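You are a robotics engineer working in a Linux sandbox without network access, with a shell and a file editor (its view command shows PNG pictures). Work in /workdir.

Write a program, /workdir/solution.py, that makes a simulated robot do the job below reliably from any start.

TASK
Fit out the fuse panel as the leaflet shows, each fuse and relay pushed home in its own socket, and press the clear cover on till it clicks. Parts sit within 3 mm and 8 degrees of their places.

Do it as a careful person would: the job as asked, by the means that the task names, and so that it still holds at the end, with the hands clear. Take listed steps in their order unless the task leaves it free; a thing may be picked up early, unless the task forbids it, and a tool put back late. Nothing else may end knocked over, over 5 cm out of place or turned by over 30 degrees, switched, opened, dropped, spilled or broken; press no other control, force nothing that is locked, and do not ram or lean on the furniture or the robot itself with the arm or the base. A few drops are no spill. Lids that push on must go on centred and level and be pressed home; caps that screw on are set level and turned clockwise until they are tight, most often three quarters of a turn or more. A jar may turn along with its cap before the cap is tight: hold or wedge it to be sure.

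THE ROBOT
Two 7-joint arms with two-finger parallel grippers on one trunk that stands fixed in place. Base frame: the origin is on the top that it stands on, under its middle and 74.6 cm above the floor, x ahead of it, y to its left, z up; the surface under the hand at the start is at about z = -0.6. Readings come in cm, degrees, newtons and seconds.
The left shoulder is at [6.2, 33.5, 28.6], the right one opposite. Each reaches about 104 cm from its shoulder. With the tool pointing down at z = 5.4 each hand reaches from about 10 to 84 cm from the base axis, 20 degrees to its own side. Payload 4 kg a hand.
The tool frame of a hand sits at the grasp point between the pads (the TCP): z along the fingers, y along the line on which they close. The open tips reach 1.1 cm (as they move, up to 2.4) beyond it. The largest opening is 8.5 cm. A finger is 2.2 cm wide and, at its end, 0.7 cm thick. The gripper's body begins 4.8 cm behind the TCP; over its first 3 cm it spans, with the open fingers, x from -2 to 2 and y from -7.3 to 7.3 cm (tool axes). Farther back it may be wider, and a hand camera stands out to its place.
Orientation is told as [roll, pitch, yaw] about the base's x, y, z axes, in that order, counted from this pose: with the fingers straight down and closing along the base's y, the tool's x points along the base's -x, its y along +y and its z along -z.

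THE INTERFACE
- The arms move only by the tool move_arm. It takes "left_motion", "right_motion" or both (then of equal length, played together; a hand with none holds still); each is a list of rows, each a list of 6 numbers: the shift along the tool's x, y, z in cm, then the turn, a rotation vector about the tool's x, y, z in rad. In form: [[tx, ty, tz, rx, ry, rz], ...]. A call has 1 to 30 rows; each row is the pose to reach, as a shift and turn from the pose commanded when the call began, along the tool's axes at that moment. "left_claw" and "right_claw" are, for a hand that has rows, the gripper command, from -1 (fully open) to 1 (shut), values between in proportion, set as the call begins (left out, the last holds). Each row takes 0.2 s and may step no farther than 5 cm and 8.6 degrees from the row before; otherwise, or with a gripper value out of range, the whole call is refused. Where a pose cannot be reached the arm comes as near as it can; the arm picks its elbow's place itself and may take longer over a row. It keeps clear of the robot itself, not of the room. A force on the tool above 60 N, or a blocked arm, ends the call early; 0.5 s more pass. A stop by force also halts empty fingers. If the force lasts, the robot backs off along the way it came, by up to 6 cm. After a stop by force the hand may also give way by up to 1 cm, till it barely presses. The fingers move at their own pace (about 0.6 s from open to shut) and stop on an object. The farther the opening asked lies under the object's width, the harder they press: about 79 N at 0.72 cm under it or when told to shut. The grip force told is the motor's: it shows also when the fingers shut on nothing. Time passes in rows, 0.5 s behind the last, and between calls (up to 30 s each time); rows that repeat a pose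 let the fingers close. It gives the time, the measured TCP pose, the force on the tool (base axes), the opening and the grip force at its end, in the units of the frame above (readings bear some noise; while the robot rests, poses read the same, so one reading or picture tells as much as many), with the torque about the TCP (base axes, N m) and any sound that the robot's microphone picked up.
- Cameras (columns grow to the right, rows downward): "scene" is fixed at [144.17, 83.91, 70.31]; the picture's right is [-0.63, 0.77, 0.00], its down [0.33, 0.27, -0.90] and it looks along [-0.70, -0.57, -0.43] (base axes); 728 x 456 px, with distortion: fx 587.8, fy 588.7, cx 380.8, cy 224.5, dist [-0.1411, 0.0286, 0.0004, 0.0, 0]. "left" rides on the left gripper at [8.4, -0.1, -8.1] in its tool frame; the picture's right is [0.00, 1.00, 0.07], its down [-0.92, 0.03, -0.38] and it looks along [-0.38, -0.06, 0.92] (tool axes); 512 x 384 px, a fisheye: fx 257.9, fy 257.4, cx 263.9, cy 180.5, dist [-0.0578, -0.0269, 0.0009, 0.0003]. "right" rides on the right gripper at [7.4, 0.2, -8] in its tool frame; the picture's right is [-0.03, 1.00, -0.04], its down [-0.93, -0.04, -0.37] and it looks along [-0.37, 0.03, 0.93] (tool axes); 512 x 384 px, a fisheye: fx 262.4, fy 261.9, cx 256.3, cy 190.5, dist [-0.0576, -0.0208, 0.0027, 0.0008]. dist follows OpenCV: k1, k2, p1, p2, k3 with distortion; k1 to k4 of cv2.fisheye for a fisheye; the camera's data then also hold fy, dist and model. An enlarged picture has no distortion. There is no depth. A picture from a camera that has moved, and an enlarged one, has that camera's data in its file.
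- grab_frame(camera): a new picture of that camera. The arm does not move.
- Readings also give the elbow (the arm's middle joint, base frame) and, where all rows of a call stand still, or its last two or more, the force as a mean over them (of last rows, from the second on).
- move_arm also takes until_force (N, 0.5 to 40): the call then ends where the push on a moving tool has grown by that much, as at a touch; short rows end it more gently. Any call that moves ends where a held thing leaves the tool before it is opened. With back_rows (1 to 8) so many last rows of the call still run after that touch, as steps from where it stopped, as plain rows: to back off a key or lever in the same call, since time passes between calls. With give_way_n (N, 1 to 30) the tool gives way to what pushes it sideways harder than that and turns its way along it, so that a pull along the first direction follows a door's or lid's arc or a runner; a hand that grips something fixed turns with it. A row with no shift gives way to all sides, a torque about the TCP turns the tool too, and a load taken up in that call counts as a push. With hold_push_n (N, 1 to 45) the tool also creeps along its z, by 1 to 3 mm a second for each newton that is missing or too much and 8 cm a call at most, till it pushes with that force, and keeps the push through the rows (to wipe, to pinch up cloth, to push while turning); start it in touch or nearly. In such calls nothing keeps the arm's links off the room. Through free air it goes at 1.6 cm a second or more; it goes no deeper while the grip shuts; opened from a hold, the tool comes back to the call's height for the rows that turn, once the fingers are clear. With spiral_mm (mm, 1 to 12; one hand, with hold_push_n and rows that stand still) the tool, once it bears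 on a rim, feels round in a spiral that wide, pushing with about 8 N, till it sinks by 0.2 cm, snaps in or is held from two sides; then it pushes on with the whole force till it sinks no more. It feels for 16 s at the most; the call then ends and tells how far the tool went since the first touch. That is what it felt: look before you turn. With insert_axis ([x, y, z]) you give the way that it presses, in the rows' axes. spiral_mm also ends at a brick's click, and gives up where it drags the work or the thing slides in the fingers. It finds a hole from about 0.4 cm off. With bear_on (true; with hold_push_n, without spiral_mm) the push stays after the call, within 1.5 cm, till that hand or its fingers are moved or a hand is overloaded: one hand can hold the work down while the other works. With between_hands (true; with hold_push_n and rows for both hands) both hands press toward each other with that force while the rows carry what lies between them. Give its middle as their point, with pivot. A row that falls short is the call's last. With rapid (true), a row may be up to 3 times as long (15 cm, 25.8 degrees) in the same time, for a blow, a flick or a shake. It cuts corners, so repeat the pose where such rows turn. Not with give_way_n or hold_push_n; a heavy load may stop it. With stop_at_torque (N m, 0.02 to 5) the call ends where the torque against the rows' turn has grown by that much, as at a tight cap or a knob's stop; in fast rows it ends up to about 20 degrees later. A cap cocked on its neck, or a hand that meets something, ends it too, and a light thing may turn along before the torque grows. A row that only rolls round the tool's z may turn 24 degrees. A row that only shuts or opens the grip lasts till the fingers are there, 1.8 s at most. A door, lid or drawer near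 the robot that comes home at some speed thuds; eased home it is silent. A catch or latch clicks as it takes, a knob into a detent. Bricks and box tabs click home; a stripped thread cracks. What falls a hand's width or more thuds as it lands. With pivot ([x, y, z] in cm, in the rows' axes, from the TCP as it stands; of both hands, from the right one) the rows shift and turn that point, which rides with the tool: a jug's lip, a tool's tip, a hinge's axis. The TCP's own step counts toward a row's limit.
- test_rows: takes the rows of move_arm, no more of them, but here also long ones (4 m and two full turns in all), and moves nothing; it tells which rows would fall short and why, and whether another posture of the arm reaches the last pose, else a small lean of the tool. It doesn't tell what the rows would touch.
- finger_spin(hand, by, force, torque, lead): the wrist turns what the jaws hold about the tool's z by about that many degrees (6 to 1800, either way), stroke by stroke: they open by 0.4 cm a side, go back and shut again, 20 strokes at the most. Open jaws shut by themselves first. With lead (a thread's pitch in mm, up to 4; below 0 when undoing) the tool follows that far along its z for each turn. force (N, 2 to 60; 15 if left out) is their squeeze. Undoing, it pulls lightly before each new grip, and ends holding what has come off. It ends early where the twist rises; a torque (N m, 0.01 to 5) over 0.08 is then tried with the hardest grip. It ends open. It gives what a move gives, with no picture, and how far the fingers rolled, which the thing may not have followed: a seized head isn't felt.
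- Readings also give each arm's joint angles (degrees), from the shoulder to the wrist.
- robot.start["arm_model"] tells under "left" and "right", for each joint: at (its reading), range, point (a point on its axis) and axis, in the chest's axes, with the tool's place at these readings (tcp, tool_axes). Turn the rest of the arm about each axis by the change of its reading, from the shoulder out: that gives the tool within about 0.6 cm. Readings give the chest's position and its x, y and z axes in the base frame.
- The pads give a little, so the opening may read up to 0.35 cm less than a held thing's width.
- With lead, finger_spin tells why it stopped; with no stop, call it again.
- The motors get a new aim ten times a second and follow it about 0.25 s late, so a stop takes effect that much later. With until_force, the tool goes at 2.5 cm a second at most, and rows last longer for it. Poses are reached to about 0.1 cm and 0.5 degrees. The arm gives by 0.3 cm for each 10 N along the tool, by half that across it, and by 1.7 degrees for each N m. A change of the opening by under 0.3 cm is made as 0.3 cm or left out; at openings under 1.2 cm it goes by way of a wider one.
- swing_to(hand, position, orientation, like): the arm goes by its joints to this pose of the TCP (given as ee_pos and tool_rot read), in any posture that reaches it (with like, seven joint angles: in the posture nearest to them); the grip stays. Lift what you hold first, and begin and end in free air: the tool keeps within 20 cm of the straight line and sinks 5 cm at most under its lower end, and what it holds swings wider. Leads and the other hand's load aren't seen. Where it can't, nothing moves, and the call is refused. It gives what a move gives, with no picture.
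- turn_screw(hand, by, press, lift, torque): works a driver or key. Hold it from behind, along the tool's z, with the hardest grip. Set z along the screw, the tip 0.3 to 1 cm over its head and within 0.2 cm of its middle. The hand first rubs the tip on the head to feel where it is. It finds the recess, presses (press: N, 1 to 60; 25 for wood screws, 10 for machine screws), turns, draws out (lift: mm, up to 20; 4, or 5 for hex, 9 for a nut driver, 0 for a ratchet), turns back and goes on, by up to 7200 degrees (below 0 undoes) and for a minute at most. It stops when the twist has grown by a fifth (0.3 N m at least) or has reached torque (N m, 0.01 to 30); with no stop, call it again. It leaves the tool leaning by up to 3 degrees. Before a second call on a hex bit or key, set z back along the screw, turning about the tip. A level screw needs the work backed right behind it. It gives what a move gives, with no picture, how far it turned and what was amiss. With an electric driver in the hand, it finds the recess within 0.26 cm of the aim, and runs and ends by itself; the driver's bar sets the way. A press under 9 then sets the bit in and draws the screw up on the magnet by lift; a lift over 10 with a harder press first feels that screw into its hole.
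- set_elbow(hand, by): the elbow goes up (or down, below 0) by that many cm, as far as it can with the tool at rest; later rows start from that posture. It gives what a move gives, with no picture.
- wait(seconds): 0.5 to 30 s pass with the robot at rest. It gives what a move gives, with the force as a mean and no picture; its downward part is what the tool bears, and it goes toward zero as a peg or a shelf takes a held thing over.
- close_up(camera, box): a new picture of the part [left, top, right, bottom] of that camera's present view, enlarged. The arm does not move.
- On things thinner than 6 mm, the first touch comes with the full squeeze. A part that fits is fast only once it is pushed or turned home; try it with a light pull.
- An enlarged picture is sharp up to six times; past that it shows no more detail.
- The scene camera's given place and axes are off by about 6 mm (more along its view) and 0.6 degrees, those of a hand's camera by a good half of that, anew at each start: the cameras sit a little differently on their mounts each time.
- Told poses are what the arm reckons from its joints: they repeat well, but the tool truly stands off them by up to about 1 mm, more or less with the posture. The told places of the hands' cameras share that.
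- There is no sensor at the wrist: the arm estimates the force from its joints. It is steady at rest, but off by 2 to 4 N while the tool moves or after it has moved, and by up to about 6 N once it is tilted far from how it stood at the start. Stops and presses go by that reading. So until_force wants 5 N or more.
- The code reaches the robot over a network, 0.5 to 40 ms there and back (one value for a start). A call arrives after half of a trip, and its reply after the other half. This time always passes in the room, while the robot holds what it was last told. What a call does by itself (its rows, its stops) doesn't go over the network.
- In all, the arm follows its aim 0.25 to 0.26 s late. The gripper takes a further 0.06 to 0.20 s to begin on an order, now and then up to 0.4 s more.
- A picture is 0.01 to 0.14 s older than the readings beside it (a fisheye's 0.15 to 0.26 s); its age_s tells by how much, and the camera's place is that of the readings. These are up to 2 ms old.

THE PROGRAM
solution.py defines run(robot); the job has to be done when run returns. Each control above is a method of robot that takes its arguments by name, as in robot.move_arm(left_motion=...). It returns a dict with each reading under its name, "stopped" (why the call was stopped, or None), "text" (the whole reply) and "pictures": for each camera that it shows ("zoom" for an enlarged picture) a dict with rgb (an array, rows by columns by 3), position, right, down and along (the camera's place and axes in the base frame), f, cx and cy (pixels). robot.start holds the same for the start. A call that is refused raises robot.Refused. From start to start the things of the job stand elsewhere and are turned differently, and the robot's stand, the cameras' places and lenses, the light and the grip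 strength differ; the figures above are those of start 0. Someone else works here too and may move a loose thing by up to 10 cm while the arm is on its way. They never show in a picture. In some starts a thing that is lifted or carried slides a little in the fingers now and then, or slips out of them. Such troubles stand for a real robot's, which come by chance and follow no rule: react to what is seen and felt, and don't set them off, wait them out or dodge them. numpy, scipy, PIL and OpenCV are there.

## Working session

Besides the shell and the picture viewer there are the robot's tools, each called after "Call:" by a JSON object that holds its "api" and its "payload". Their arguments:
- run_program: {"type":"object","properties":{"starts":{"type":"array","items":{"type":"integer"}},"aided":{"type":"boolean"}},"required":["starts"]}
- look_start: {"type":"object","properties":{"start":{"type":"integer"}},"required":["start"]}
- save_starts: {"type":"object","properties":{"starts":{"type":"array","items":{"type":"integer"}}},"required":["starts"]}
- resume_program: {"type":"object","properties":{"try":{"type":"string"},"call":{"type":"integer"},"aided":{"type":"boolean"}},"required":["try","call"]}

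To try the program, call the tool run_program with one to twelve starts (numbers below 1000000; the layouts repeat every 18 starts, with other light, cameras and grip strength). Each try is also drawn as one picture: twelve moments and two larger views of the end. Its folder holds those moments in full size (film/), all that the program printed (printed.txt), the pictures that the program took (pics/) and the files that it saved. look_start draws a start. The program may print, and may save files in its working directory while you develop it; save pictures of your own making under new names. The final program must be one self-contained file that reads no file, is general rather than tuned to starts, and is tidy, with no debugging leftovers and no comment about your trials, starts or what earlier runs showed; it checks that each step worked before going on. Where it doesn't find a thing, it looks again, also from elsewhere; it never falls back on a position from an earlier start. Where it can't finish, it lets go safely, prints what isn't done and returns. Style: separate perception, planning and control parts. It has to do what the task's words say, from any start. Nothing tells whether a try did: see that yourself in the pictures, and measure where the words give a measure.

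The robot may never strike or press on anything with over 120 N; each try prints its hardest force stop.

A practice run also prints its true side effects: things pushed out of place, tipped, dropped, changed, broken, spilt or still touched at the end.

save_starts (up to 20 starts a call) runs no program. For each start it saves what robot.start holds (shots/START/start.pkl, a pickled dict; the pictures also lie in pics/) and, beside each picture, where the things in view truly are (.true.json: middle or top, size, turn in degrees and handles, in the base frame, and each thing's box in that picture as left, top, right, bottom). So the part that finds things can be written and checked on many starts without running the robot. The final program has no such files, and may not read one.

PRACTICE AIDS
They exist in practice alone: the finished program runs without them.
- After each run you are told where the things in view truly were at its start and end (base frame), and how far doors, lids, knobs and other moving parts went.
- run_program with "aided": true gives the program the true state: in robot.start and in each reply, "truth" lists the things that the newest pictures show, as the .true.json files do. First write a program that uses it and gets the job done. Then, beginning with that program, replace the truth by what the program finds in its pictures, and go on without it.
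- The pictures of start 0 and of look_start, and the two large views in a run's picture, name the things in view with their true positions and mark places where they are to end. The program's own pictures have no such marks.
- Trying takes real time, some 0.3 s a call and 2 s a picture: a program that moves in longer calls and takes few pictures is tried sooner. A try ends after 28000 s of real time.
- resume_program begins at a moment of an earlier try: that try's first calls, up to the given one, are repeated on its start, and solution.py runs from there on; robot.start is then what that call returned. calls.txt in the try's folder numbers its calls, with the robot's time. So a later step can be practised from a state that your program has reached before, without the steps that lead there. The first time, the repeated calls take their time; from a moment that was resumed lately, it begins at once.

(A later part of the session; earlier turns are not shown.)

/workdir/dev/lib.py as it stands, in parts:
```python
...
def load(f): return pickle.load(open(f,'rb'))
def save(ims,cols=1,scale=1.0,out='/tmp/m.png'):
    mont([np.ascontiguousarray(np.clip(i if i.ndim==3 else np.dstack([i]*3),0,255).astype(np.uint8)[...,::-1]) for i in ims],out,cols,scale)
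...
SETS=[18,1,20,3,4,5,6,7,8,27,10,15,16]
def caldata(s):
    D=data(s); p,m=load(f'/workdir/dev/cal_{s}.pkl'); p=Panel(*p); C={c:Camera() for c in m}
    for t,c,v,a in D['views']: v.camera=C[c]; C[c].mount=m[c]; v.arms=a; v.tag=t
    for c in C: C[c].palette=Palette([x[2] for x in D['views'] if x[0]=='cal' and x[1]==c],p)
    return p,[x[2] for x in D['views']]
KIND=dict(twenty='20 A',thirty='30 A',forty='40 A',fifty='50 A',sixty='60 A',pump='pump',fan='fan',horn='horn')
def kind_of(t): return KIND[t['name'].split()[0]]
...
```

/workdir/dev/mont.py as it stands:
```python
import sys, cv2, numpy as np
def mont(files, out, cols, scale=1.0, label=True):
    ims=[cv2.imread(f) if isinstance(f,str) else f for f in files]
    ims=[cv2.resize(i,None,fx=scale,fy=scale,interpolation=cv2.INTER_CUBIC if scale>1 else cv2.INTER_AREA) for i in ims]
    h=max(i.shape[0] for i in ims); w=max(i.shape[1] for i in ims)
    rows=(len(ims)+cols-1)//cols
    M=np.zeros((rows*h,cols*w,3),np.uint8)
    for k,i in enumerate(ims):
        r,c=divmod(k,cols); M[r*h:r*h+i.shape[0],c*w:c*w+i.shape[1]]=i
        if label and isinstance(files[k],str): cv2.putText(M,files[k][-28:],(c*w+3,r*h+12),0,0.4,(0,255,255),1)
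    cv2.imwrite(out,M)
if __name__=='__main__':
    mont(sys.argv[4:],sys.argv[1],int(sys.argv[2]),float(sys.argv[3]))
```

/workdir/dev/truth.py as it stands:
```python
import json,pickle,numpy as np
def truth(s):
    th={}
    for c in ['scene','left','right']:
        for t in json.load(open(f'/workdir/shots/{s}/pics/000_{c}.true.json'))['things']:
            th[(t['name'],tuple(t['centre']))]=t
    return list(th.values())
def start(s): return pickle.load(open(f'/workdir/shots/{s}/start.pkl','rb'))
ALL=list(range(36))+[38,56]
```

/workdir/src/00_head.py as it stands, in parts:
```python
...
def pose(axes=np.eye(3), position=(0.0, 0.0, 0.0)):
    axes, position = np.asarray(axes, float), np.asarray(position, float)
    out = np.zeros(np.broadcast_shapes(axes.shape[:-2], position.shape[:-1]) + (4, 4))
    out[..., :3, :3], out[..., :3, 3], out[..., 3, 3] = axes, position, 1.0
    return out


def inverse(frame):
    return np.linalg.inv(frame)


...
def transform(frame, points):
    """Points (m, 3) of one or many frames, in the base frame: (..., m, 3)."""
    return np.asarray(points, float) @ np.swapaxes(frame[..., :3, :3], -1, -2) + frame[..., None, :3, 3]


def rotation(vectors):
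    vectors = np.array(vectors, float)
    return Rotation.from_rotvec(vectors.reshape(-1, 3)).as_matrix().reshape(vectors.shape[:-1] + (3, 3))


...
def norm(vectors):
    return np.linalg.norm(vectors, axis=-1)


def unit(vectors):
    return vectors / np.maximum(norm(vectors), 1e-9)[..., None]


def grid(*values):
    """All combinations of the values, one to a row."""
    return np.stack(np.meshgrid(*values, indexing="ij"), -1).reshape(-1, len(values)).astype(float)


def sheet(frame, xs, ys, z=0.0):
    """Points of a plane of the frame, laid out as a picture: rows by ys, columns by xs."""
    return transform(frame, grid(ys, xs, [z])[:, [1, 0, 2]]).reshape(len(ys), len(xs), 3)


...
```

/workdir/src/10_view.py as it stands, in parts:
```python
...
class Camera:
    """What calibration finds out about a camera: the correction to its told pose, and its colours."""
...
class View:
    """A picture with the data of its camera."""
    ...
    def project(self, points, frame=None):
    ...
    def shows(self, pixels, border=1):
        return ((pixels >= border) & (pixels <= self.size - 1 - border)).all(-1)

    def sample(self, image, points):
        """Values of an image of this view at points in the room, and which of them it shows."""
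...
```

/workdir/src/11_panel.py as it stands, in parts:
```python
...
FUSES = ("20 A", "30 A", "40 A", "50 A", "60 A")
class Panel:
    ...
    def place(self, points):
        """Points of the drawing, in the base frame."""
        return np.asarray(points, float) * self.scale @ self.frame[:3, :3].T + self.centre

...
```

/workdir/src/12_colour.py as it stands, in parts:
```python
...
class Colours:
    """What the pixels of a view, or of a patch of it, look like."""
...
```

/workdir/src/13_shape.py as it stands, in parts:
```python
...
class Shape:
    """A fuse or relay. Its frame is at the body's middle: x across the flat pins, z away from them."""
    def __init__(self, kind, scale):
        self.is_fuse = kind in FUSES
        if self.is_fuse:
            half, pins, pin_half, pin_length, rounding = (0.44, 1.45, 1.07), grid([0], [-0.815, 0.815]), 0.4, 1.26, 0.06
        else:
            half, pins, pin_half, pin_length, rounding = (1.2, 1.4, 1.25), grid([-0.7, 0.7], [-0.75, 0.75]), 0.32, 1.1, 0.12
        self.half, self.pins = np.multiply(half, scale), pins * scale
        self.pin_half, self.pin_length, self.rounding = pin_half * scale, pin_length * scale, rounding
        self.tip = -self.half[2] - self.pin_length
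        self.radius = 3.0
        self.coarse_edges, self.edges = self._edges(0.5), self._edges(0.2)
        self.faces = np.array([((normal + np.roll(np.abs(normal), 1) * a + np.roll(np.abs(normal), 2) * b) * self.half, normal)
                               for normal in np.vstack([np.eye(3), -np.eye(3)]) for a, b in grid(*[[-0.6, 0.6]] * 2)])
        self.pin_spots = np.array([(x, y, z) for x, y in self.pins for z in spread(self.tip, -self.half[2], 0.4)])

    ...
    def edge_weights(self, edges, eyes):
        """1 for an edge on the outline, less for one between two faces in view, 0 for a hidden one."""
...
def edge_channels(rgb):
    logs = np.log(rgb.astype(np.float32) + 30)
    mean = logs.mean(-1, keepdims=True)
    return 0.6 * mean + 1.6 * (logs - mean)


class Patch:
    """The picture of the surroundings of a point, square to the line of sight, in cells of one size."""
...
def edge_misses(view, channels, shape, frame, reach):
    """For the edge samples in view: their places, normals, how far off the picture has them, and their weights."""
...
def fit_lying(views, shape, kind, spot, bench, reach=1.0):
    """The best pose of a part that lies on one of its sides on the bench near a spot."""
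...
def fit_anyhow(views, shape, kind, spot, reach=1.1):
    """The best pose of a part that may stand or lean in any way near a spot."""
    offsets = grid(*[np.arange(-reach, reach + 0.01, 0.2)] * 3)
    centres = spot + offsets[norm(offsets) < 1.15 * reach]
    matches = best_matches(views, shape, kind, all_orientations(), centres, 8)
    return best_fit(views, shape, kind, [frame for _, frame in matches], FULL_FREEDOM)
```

View /tmp/m.png

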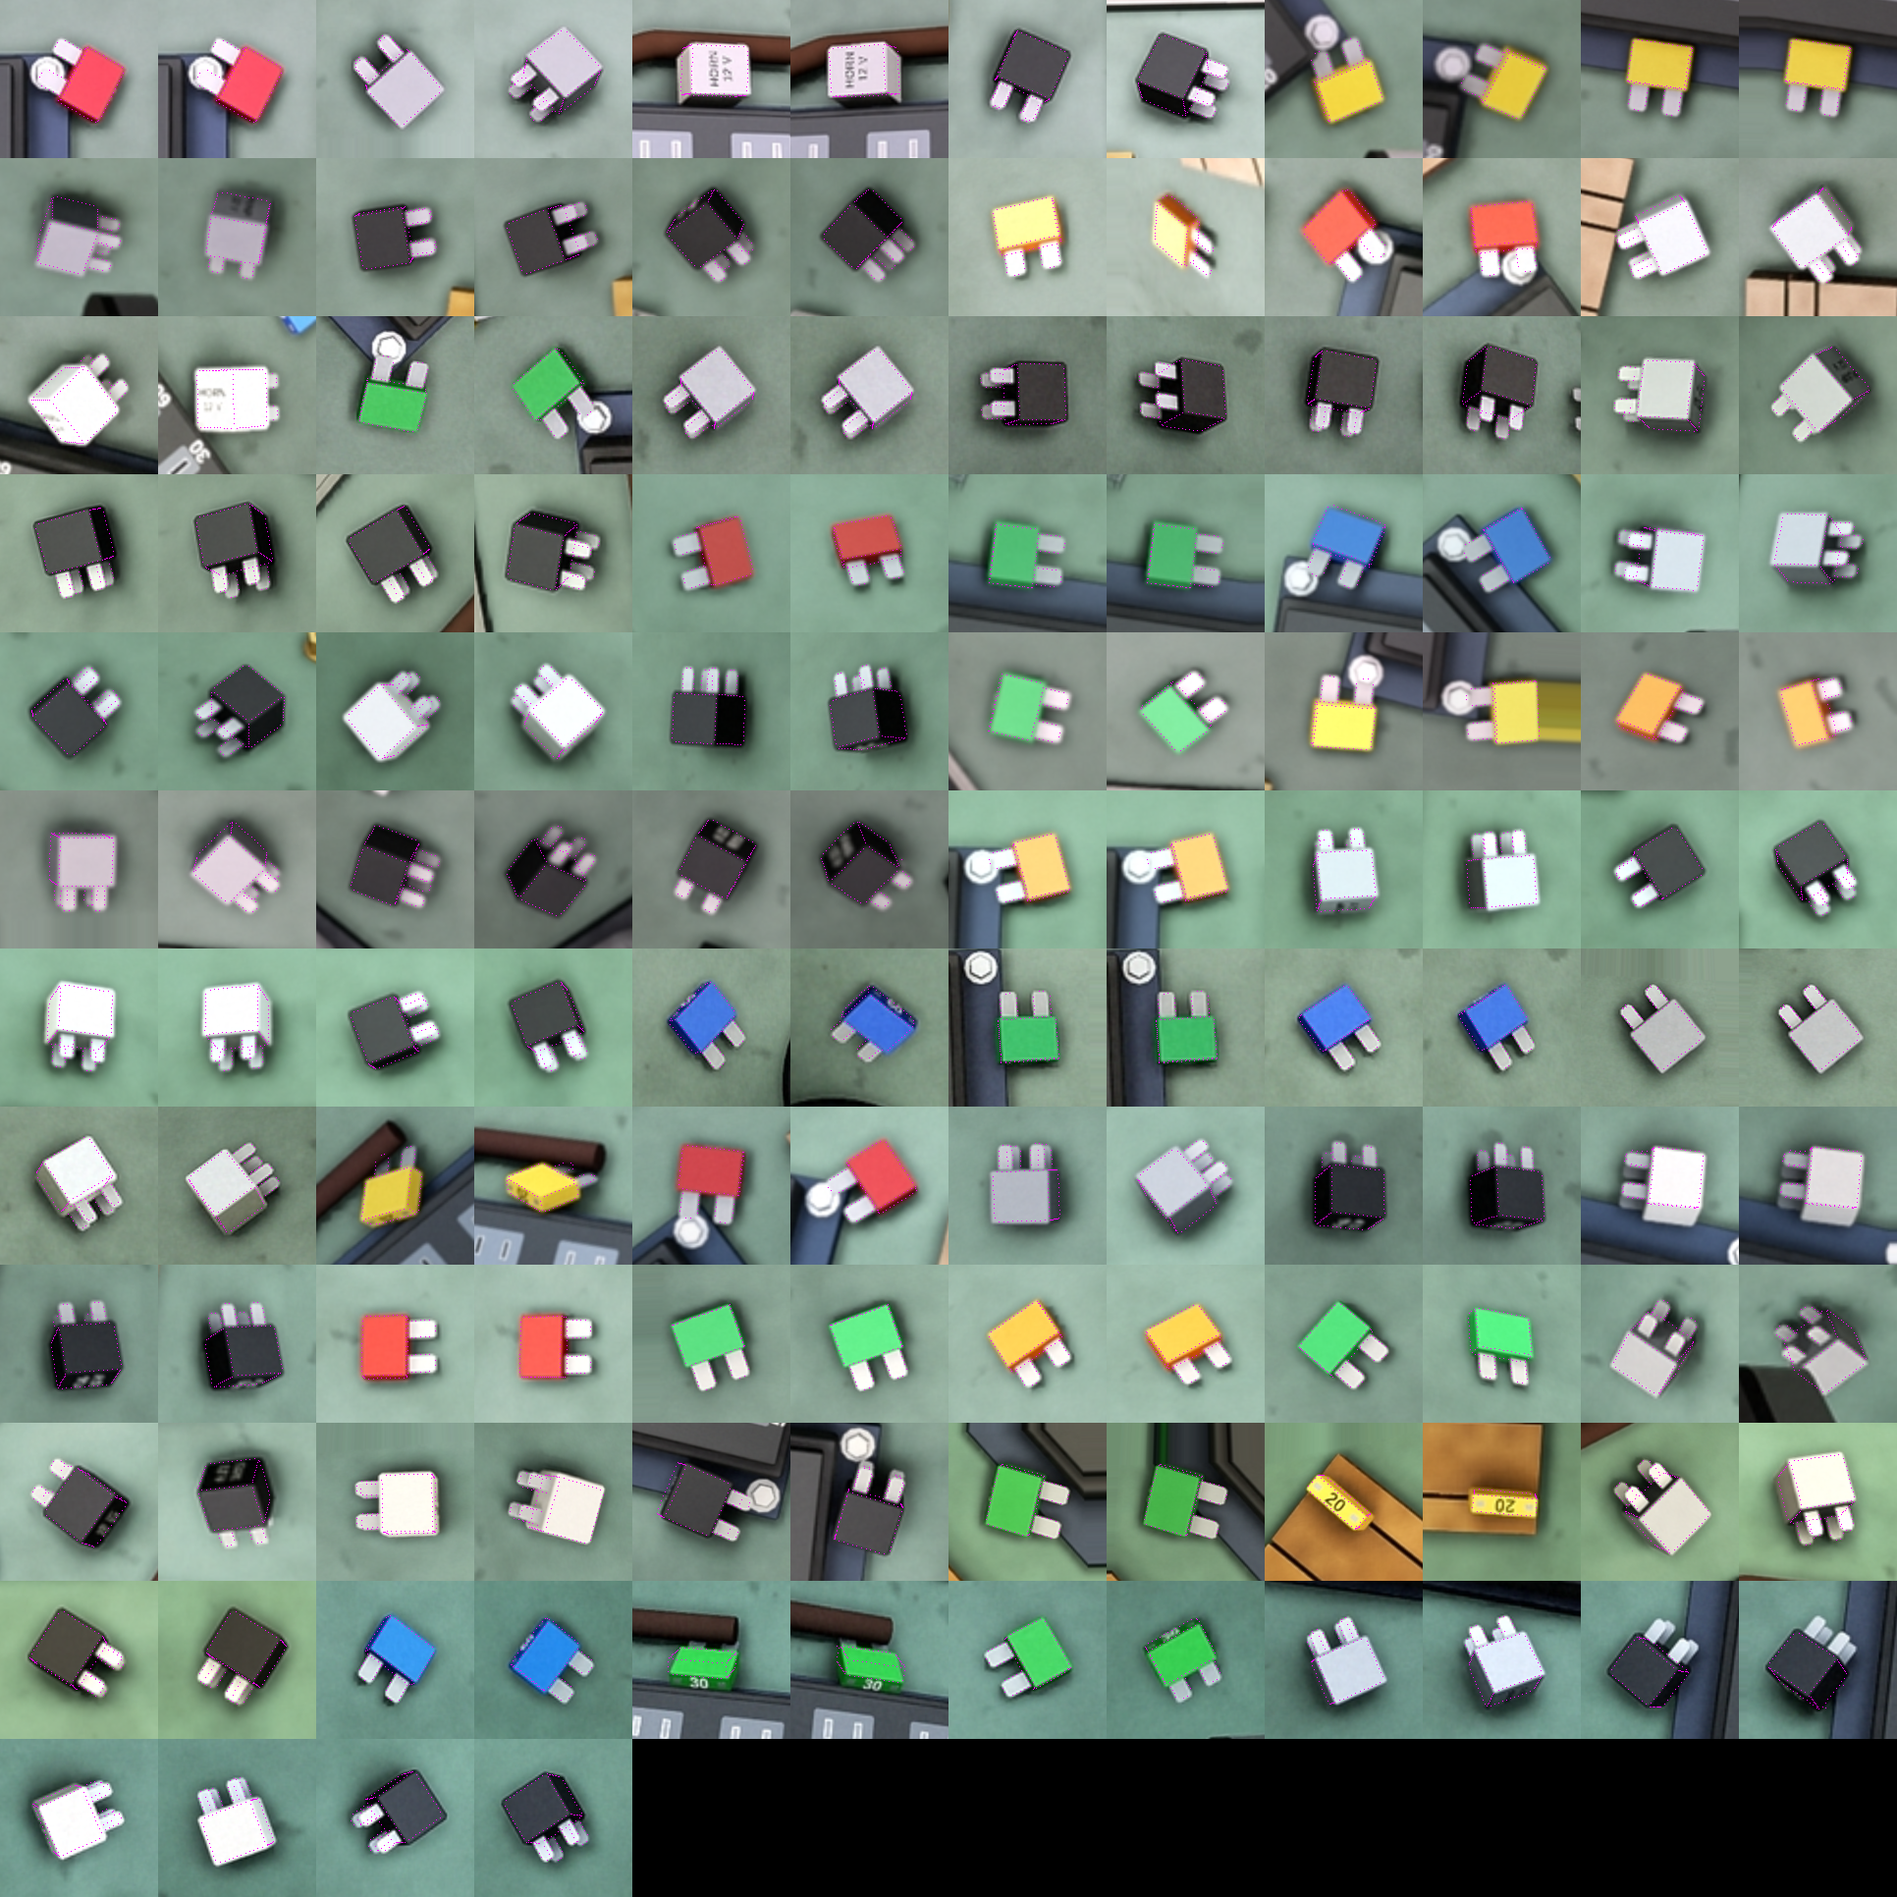

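```bash
cd /workdir
cat > dev/t12.py <<'E'
from lib import *
import ast
R={}
for s in SETS:
    p,V=caldata(s); H={}; B={}
    for v in V:
        if not v.tag.startswith('part'): continue
        k=KIND[v.tag.split()[1]]; c=np.array(ast.literal_eval(v.tag[v.tag.index('['):])); sh=Shape(k,p.scale)
        q,F=fit_lying([v],sh,k,c,p.bench)
        if q<.58 or abs(F[2,3]-c[2])>.2: continue
        e=sh.edges; w=sh.edge_weights(e,transform(inverse(F),[v.position])); rays=unit(transform(F,e[:,0])-v.position)
        keep=(w>0)&(norm(np.cross(e[:,1]@F[:3,:3].T,rays))>.25); e=e[keep]; w=w[keep]
        P,N,m,W,f,g=edge_misses(v,edge_channels(v.rgb),sh,F,.15); n=N@F[:3,:3]; pin=~e[:,2].any(1); o=e[:,2]+e[:,3]
        side=pin&(e[:,1,2]==1); tip=pin&~side
        way=np.sign(np.abs(e[:,0,1])-abs(sh.pins[0,1]))*np.sign(e[:,0,1])
        J=np.c_[n*o, (np.sign((n*o).sum(1))-(n*o).sum(1))*~pin, pin*n[:,0]*np.sign(e[:,0,0]), side*n[:,1]*np.sign(e[:,0,1]), side*n[:,1]*way, -1.*tip*n[:,2]]
        J[:,2]-=tip*n[:,2]
        A=np.c_[N[:,:2],np.cross(P-F[:3,3],N)[:,2]]; ok=(f>.9)&(w==1)&(abs(m)<.12); A=A[ok]; Pj=np.eye(ok.sum())-A@np.linalg.pinv(A)
        R.setdefault('fuse' if k in FUSES else k,[]).append((Pj@J[ok],Pj@m[ok]))
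    for t in truth(s):
        c=np.array(t['centre']); k=kind_of(t); sh=Shape(k,p.scale)
        W=[v for v in V if v.tag=='wide' and v.shows(v.project(c),20) and Colours(v,Patch(v,c,8,.5).rgb).bench.mean()>.1]
        if k in FUSES:
            h=[]
            for v in W:
                rgb=Patch(v,c,14,.1).rgb; C=Colours(v,rgb); ok=(C.vivid>.9)&(rgb.max(-1)<250); h+=list(C.hue[ok])
            H.setdefault(k,[]).append(int(np.median(h)) if h else None)
        elif k!='fan':
            q,F=fit_anyhow(W[:3],sh,k,c); o=[]
            for v in W[:3]:
                up=sh.faces[:,1]@F[2,:3]>.75; body=np.median(v.sample(v.rgb,transform(F,sh.faces[up,0]))[0][:,1])
                sp=transform(F,sh.pin_spots); pin=np.median(v.sample(v.rgb,sp[sp[:,2]>sp[:,2].mean()])[0][:,1])
                rgb=Patch(v,c,10,.5).rgb; b=np.median(rgb[Colours(v,rgb).bench][:,1]); o.append(f'{body:.0f}/{pin:.0f}/{b:.0f}')
            B[k]=' '.join(o)
    print(s,[H[k] for k in FUSES],B)
for k,r in R.items(): print(k,len(r),np.linalg.lstsq(np.vstack([a for a,b in r]),np.concatenate([b for a,b in r]),rcond=None)[0])
E
python dev/t12.py
```

```text
18 [[-85, -89, -87], [-142, -143, -141], [-68, -62], [6, 6], [152, 152]] {'pump': '210/223/185 194/206/170 208/221/175', 'horn': '236/227/177 220/187/163'}
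1 [[-86, -88, -85], [-145, -145, -145], [-69, -69], [-4, -4], [140, 140]] {'pump': '184/188/148 177/183/143 187/196/153', 'horn': '225/182/138 220/176/134 234/195/144'}
20 [[-85, -86, -84], [-149, -149, -149], [-58, -59], [-14, -13], [136, 134]] {'pump': '254/255/179 255/255/185 248/254/161', 'horn': '254/230/153 254/254/183 254/255/156'}
3 [[-88, -86, -86], [-144, -144, -144], [-65, -66], [1, 0], [140, 141]] {'pump': '192/204/134 208/222/147 219/232/153', 'horn': '226/194/132 252/212/145 255/220/151'}
4 [[-86, -86, -85], [-141, -142, -141], [-63, -60], [6, 6], [147, 147]] {'pump': '226/225/144 225/224/146 216/221/140', 'horn': '255/209/168 254/254/175 255/254/171'}
5 [[-87, -88, -87], [-148, -149, -147], [-64, -68], [-5, -5], [140, 139]] {'pump': '220/227/160 230/248/169 237/248/175', 'horn': '241/200/130 243/206/129 255/244/158'}
6 [[-93, -90, -88], [-147, -148, -147], [-64, -58], [-2, -2], [139, 139]] {'pump': '187/142/136 198/155/141 212/221/157', 'horn': '228/193/129 254/218/143 236/204/130'}
7 [[-81, -81, -83], [-140, -140, -141], [-55, -54], [9, 9], [147, 144]] {'pump': '255/254/179 250/254/173 254/255/177', 'horn': '254/254/182 255/254/184'}
8 [[-90, -90, -89], [-152, -152, -152], [-74, -74], [-25, -26], [128, 129]] {'pump': '204/216/170 202/217/170 190/211/156', 'horn': '233/193/139 249/206/149 252/206/152'}
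27 [[-79, -79, -79], [-143, -142, -143], [-54, -56], [0, 0], [140, 138]] {'pump': '186/202/163 212/226/188 192/202/169', 'horn': '229/168/145 222/170/146 253/192/166'}
10 [[-85, -89, -86], [-149, -149, -149], [-64, -66], [-6, -7], [145, 141]] {'pump': '193/69/154 212/212/162', 'horn': '252/216/159 254/208/164 230/192/142'}
15 [[-83, -85, -69], [-141, -141, -141], [-45, -45], [8, 9], [137, 138]] {'pump': '249/255/184 120/248/166 255/254/187', 'horn': '254/248/165 255/254/168 255/224/146'}
16 [[-83, -83, -83], [-141, -142, -141], [-53, -57], [13, 14], [156, 155]] {'pump': '234/232/150 237/74/152 222/221/138', 'horn': '253/234/143 254/244/153 254/230/146'}
pump 25 [ 0.004 -0.024 -0.026  0.007  0.018  0.002  0.006  0.026]
fan 45 [ 0.025 -0.    -0.003  0.106  0.013  0.     0.01   0.011]
fuse 74 [ 0.023  0.015  0.007  0.092 -0.     0.005  0.015  0.014]
horn 20 [ 0.004  0.001 -0.001  0.045  0.024  0.     0.004  0.005]
```

```bash
cd /workdir
sed -i 's/(0.44, 1.45, 1.07), grid(\[0\], \[-0.815, 0.815\]), 0.4, 1.26, 0.06/(0.45, 1.46, 1.075), grid([0], [-0.815, 0.815]), 0.41, 1.27, 0.12/; s/grid(\[-0.7, 0.7\], \[-0.75, 0.75\]), 0.32, 1.1, 0.12/grid([-0.71, 0.71], [-0.75, 0.75]), 0.32, 1.11, 0.16/' src/13_shape.py
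cat > dev/t13.py <<'E'
from lib import *
ims=[]
xs=np.arange(-7,6,.1); ys=np.arange(7,12.5,.05); zs=np.arange(-3.4,1,.05); G=grid(xs,ys,zs); A=[]
for s in (3,4,5,7,8,15,10):
    p,V=caldata(s); m=np.ones(len(G))
    for v in V:
        if v.tag in('cal','off'):
            C=Colours(v,v.rgb); free=(C.bench).astype(np.float32); f,sh=v.sample(free,p.place(G)); m*=1-f*sh
    A.append(m>.5)
A=(np.mean(A,0)>.5).reshape(len(xs),len(ys),len(zs))
for x in (-5.5,-4,-2,0,2,4.5):
    a=A[np.argmin(abs(xs-x))]; o=[]
    for z in (-3,-2.6,-2.2,-1.8,-1.4,-1,-.6):
        yy=ys[a[:,np.argmin(abs(zs-z))]&(ys>8.6)]; o.append(f'{z}:{yy.min():.2f}-{yy.max():.2f}' if len(yy) else '-')
    print(x,*o)
p,V=caldata(3)
def ticks(o,x0,y0,k):
    o=(255*(o/255.)**.6).astype(np.uint8)
    for t in range(-60,60):
        cv2.line(o,(int((t-x0)*k),0),(int((t-x0)*k),8 if t%5 else 20),(255,255,0)); cv2.line(o,(0,int((y0-t)*k)),(8 if t%5 else 20,int((y0-t)*k)),(255,255,0))
    return o
for v in [v for v in V if v.tag=='cal']:
    e=transform(inverse(p.frame),[v.position])[0]; print(e.round())
    if len(ims)<8: ims.append(ticks(v.sample(v.rgb,p.place(sheet(np.eye(4),np.arange(-13.5,6,.04),np.arange(13,4,-.04),-2.7)))[0],-13.5,13,25))
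save(ims,4)
E
python dev/t13.py
```

```text
-5.5 -3:8.65-9.95 -2.6:8.65-10.05 -2.2:8.65-10.10 -1.8:8.65-10.10 -1.4:8.65-9.90 -1:8.65-9.55 -0.6:8.65-9.00
-4 -3:9.05-10.65 -2.6:9.10-10.70 -2.2:9.25-10.70 -1.8:9.40-10.55 -1.4:9.55-10.20 -1:9.70-9.80 -
-2 -3:9.90-11.40 -2.6:10.05-11.40 -2.2:10.15-11.25 -1.8:10.25-10.90 -1.4:10.30-10.50 - -
0 -3:10.05-11.40 -2.6:10.10-11.45 -2.2:10.25-11.25 -1.8:10.35-10.90 -1.4:10.40-10.55 - -
2 -3:10.05-11.40 -2.6:10.10-11.45 -2.2:10.20-11.30 -1.8:10.30-10.90 -1.4:10.40-10.50 - -
4.5 -3:10.05-11.40 -2.6:10.15-11.45 -2.2:10.25-11.25 -1.8:10.35-10.85 - - -
[ 11. -12.  36.]
[-14. -18.  32.]
[-6.  5. 38.]
[14. 17. 32.]
[19. 16. 36.]
[ 14. -17.  31.]
[-6. -6. 37.]
[-14.  16.  31.]
```

View /tmp/m.png

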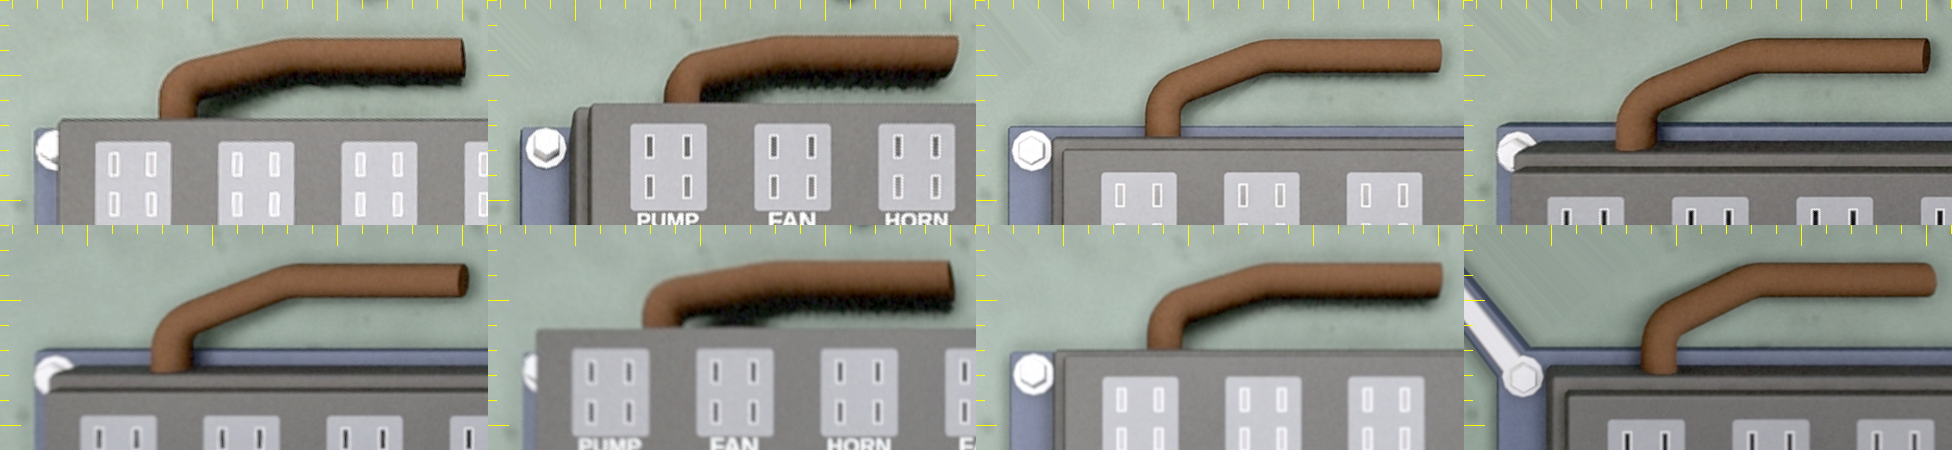

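```bash
cd /workdir
cat > dev/t14.py <<'E'
from lib import *
import glob
x,C=load('/workdir/dev/cal0.pkl'); cam=Camera(); cam.mount=pose(rotation(np.radians(x[3:6])),x[:3])
V=[View(load(f),cam) for f in sorted(glob.glob('/workdir/runs/003_start0/z*_cover.pkl'))]
save([np.clip((v.rgb[140:430,20:410].astype(float)-30)*2,0,255) for v in V],2,2.5)
E
python dev/t14.py
```

```text
(no output)
```

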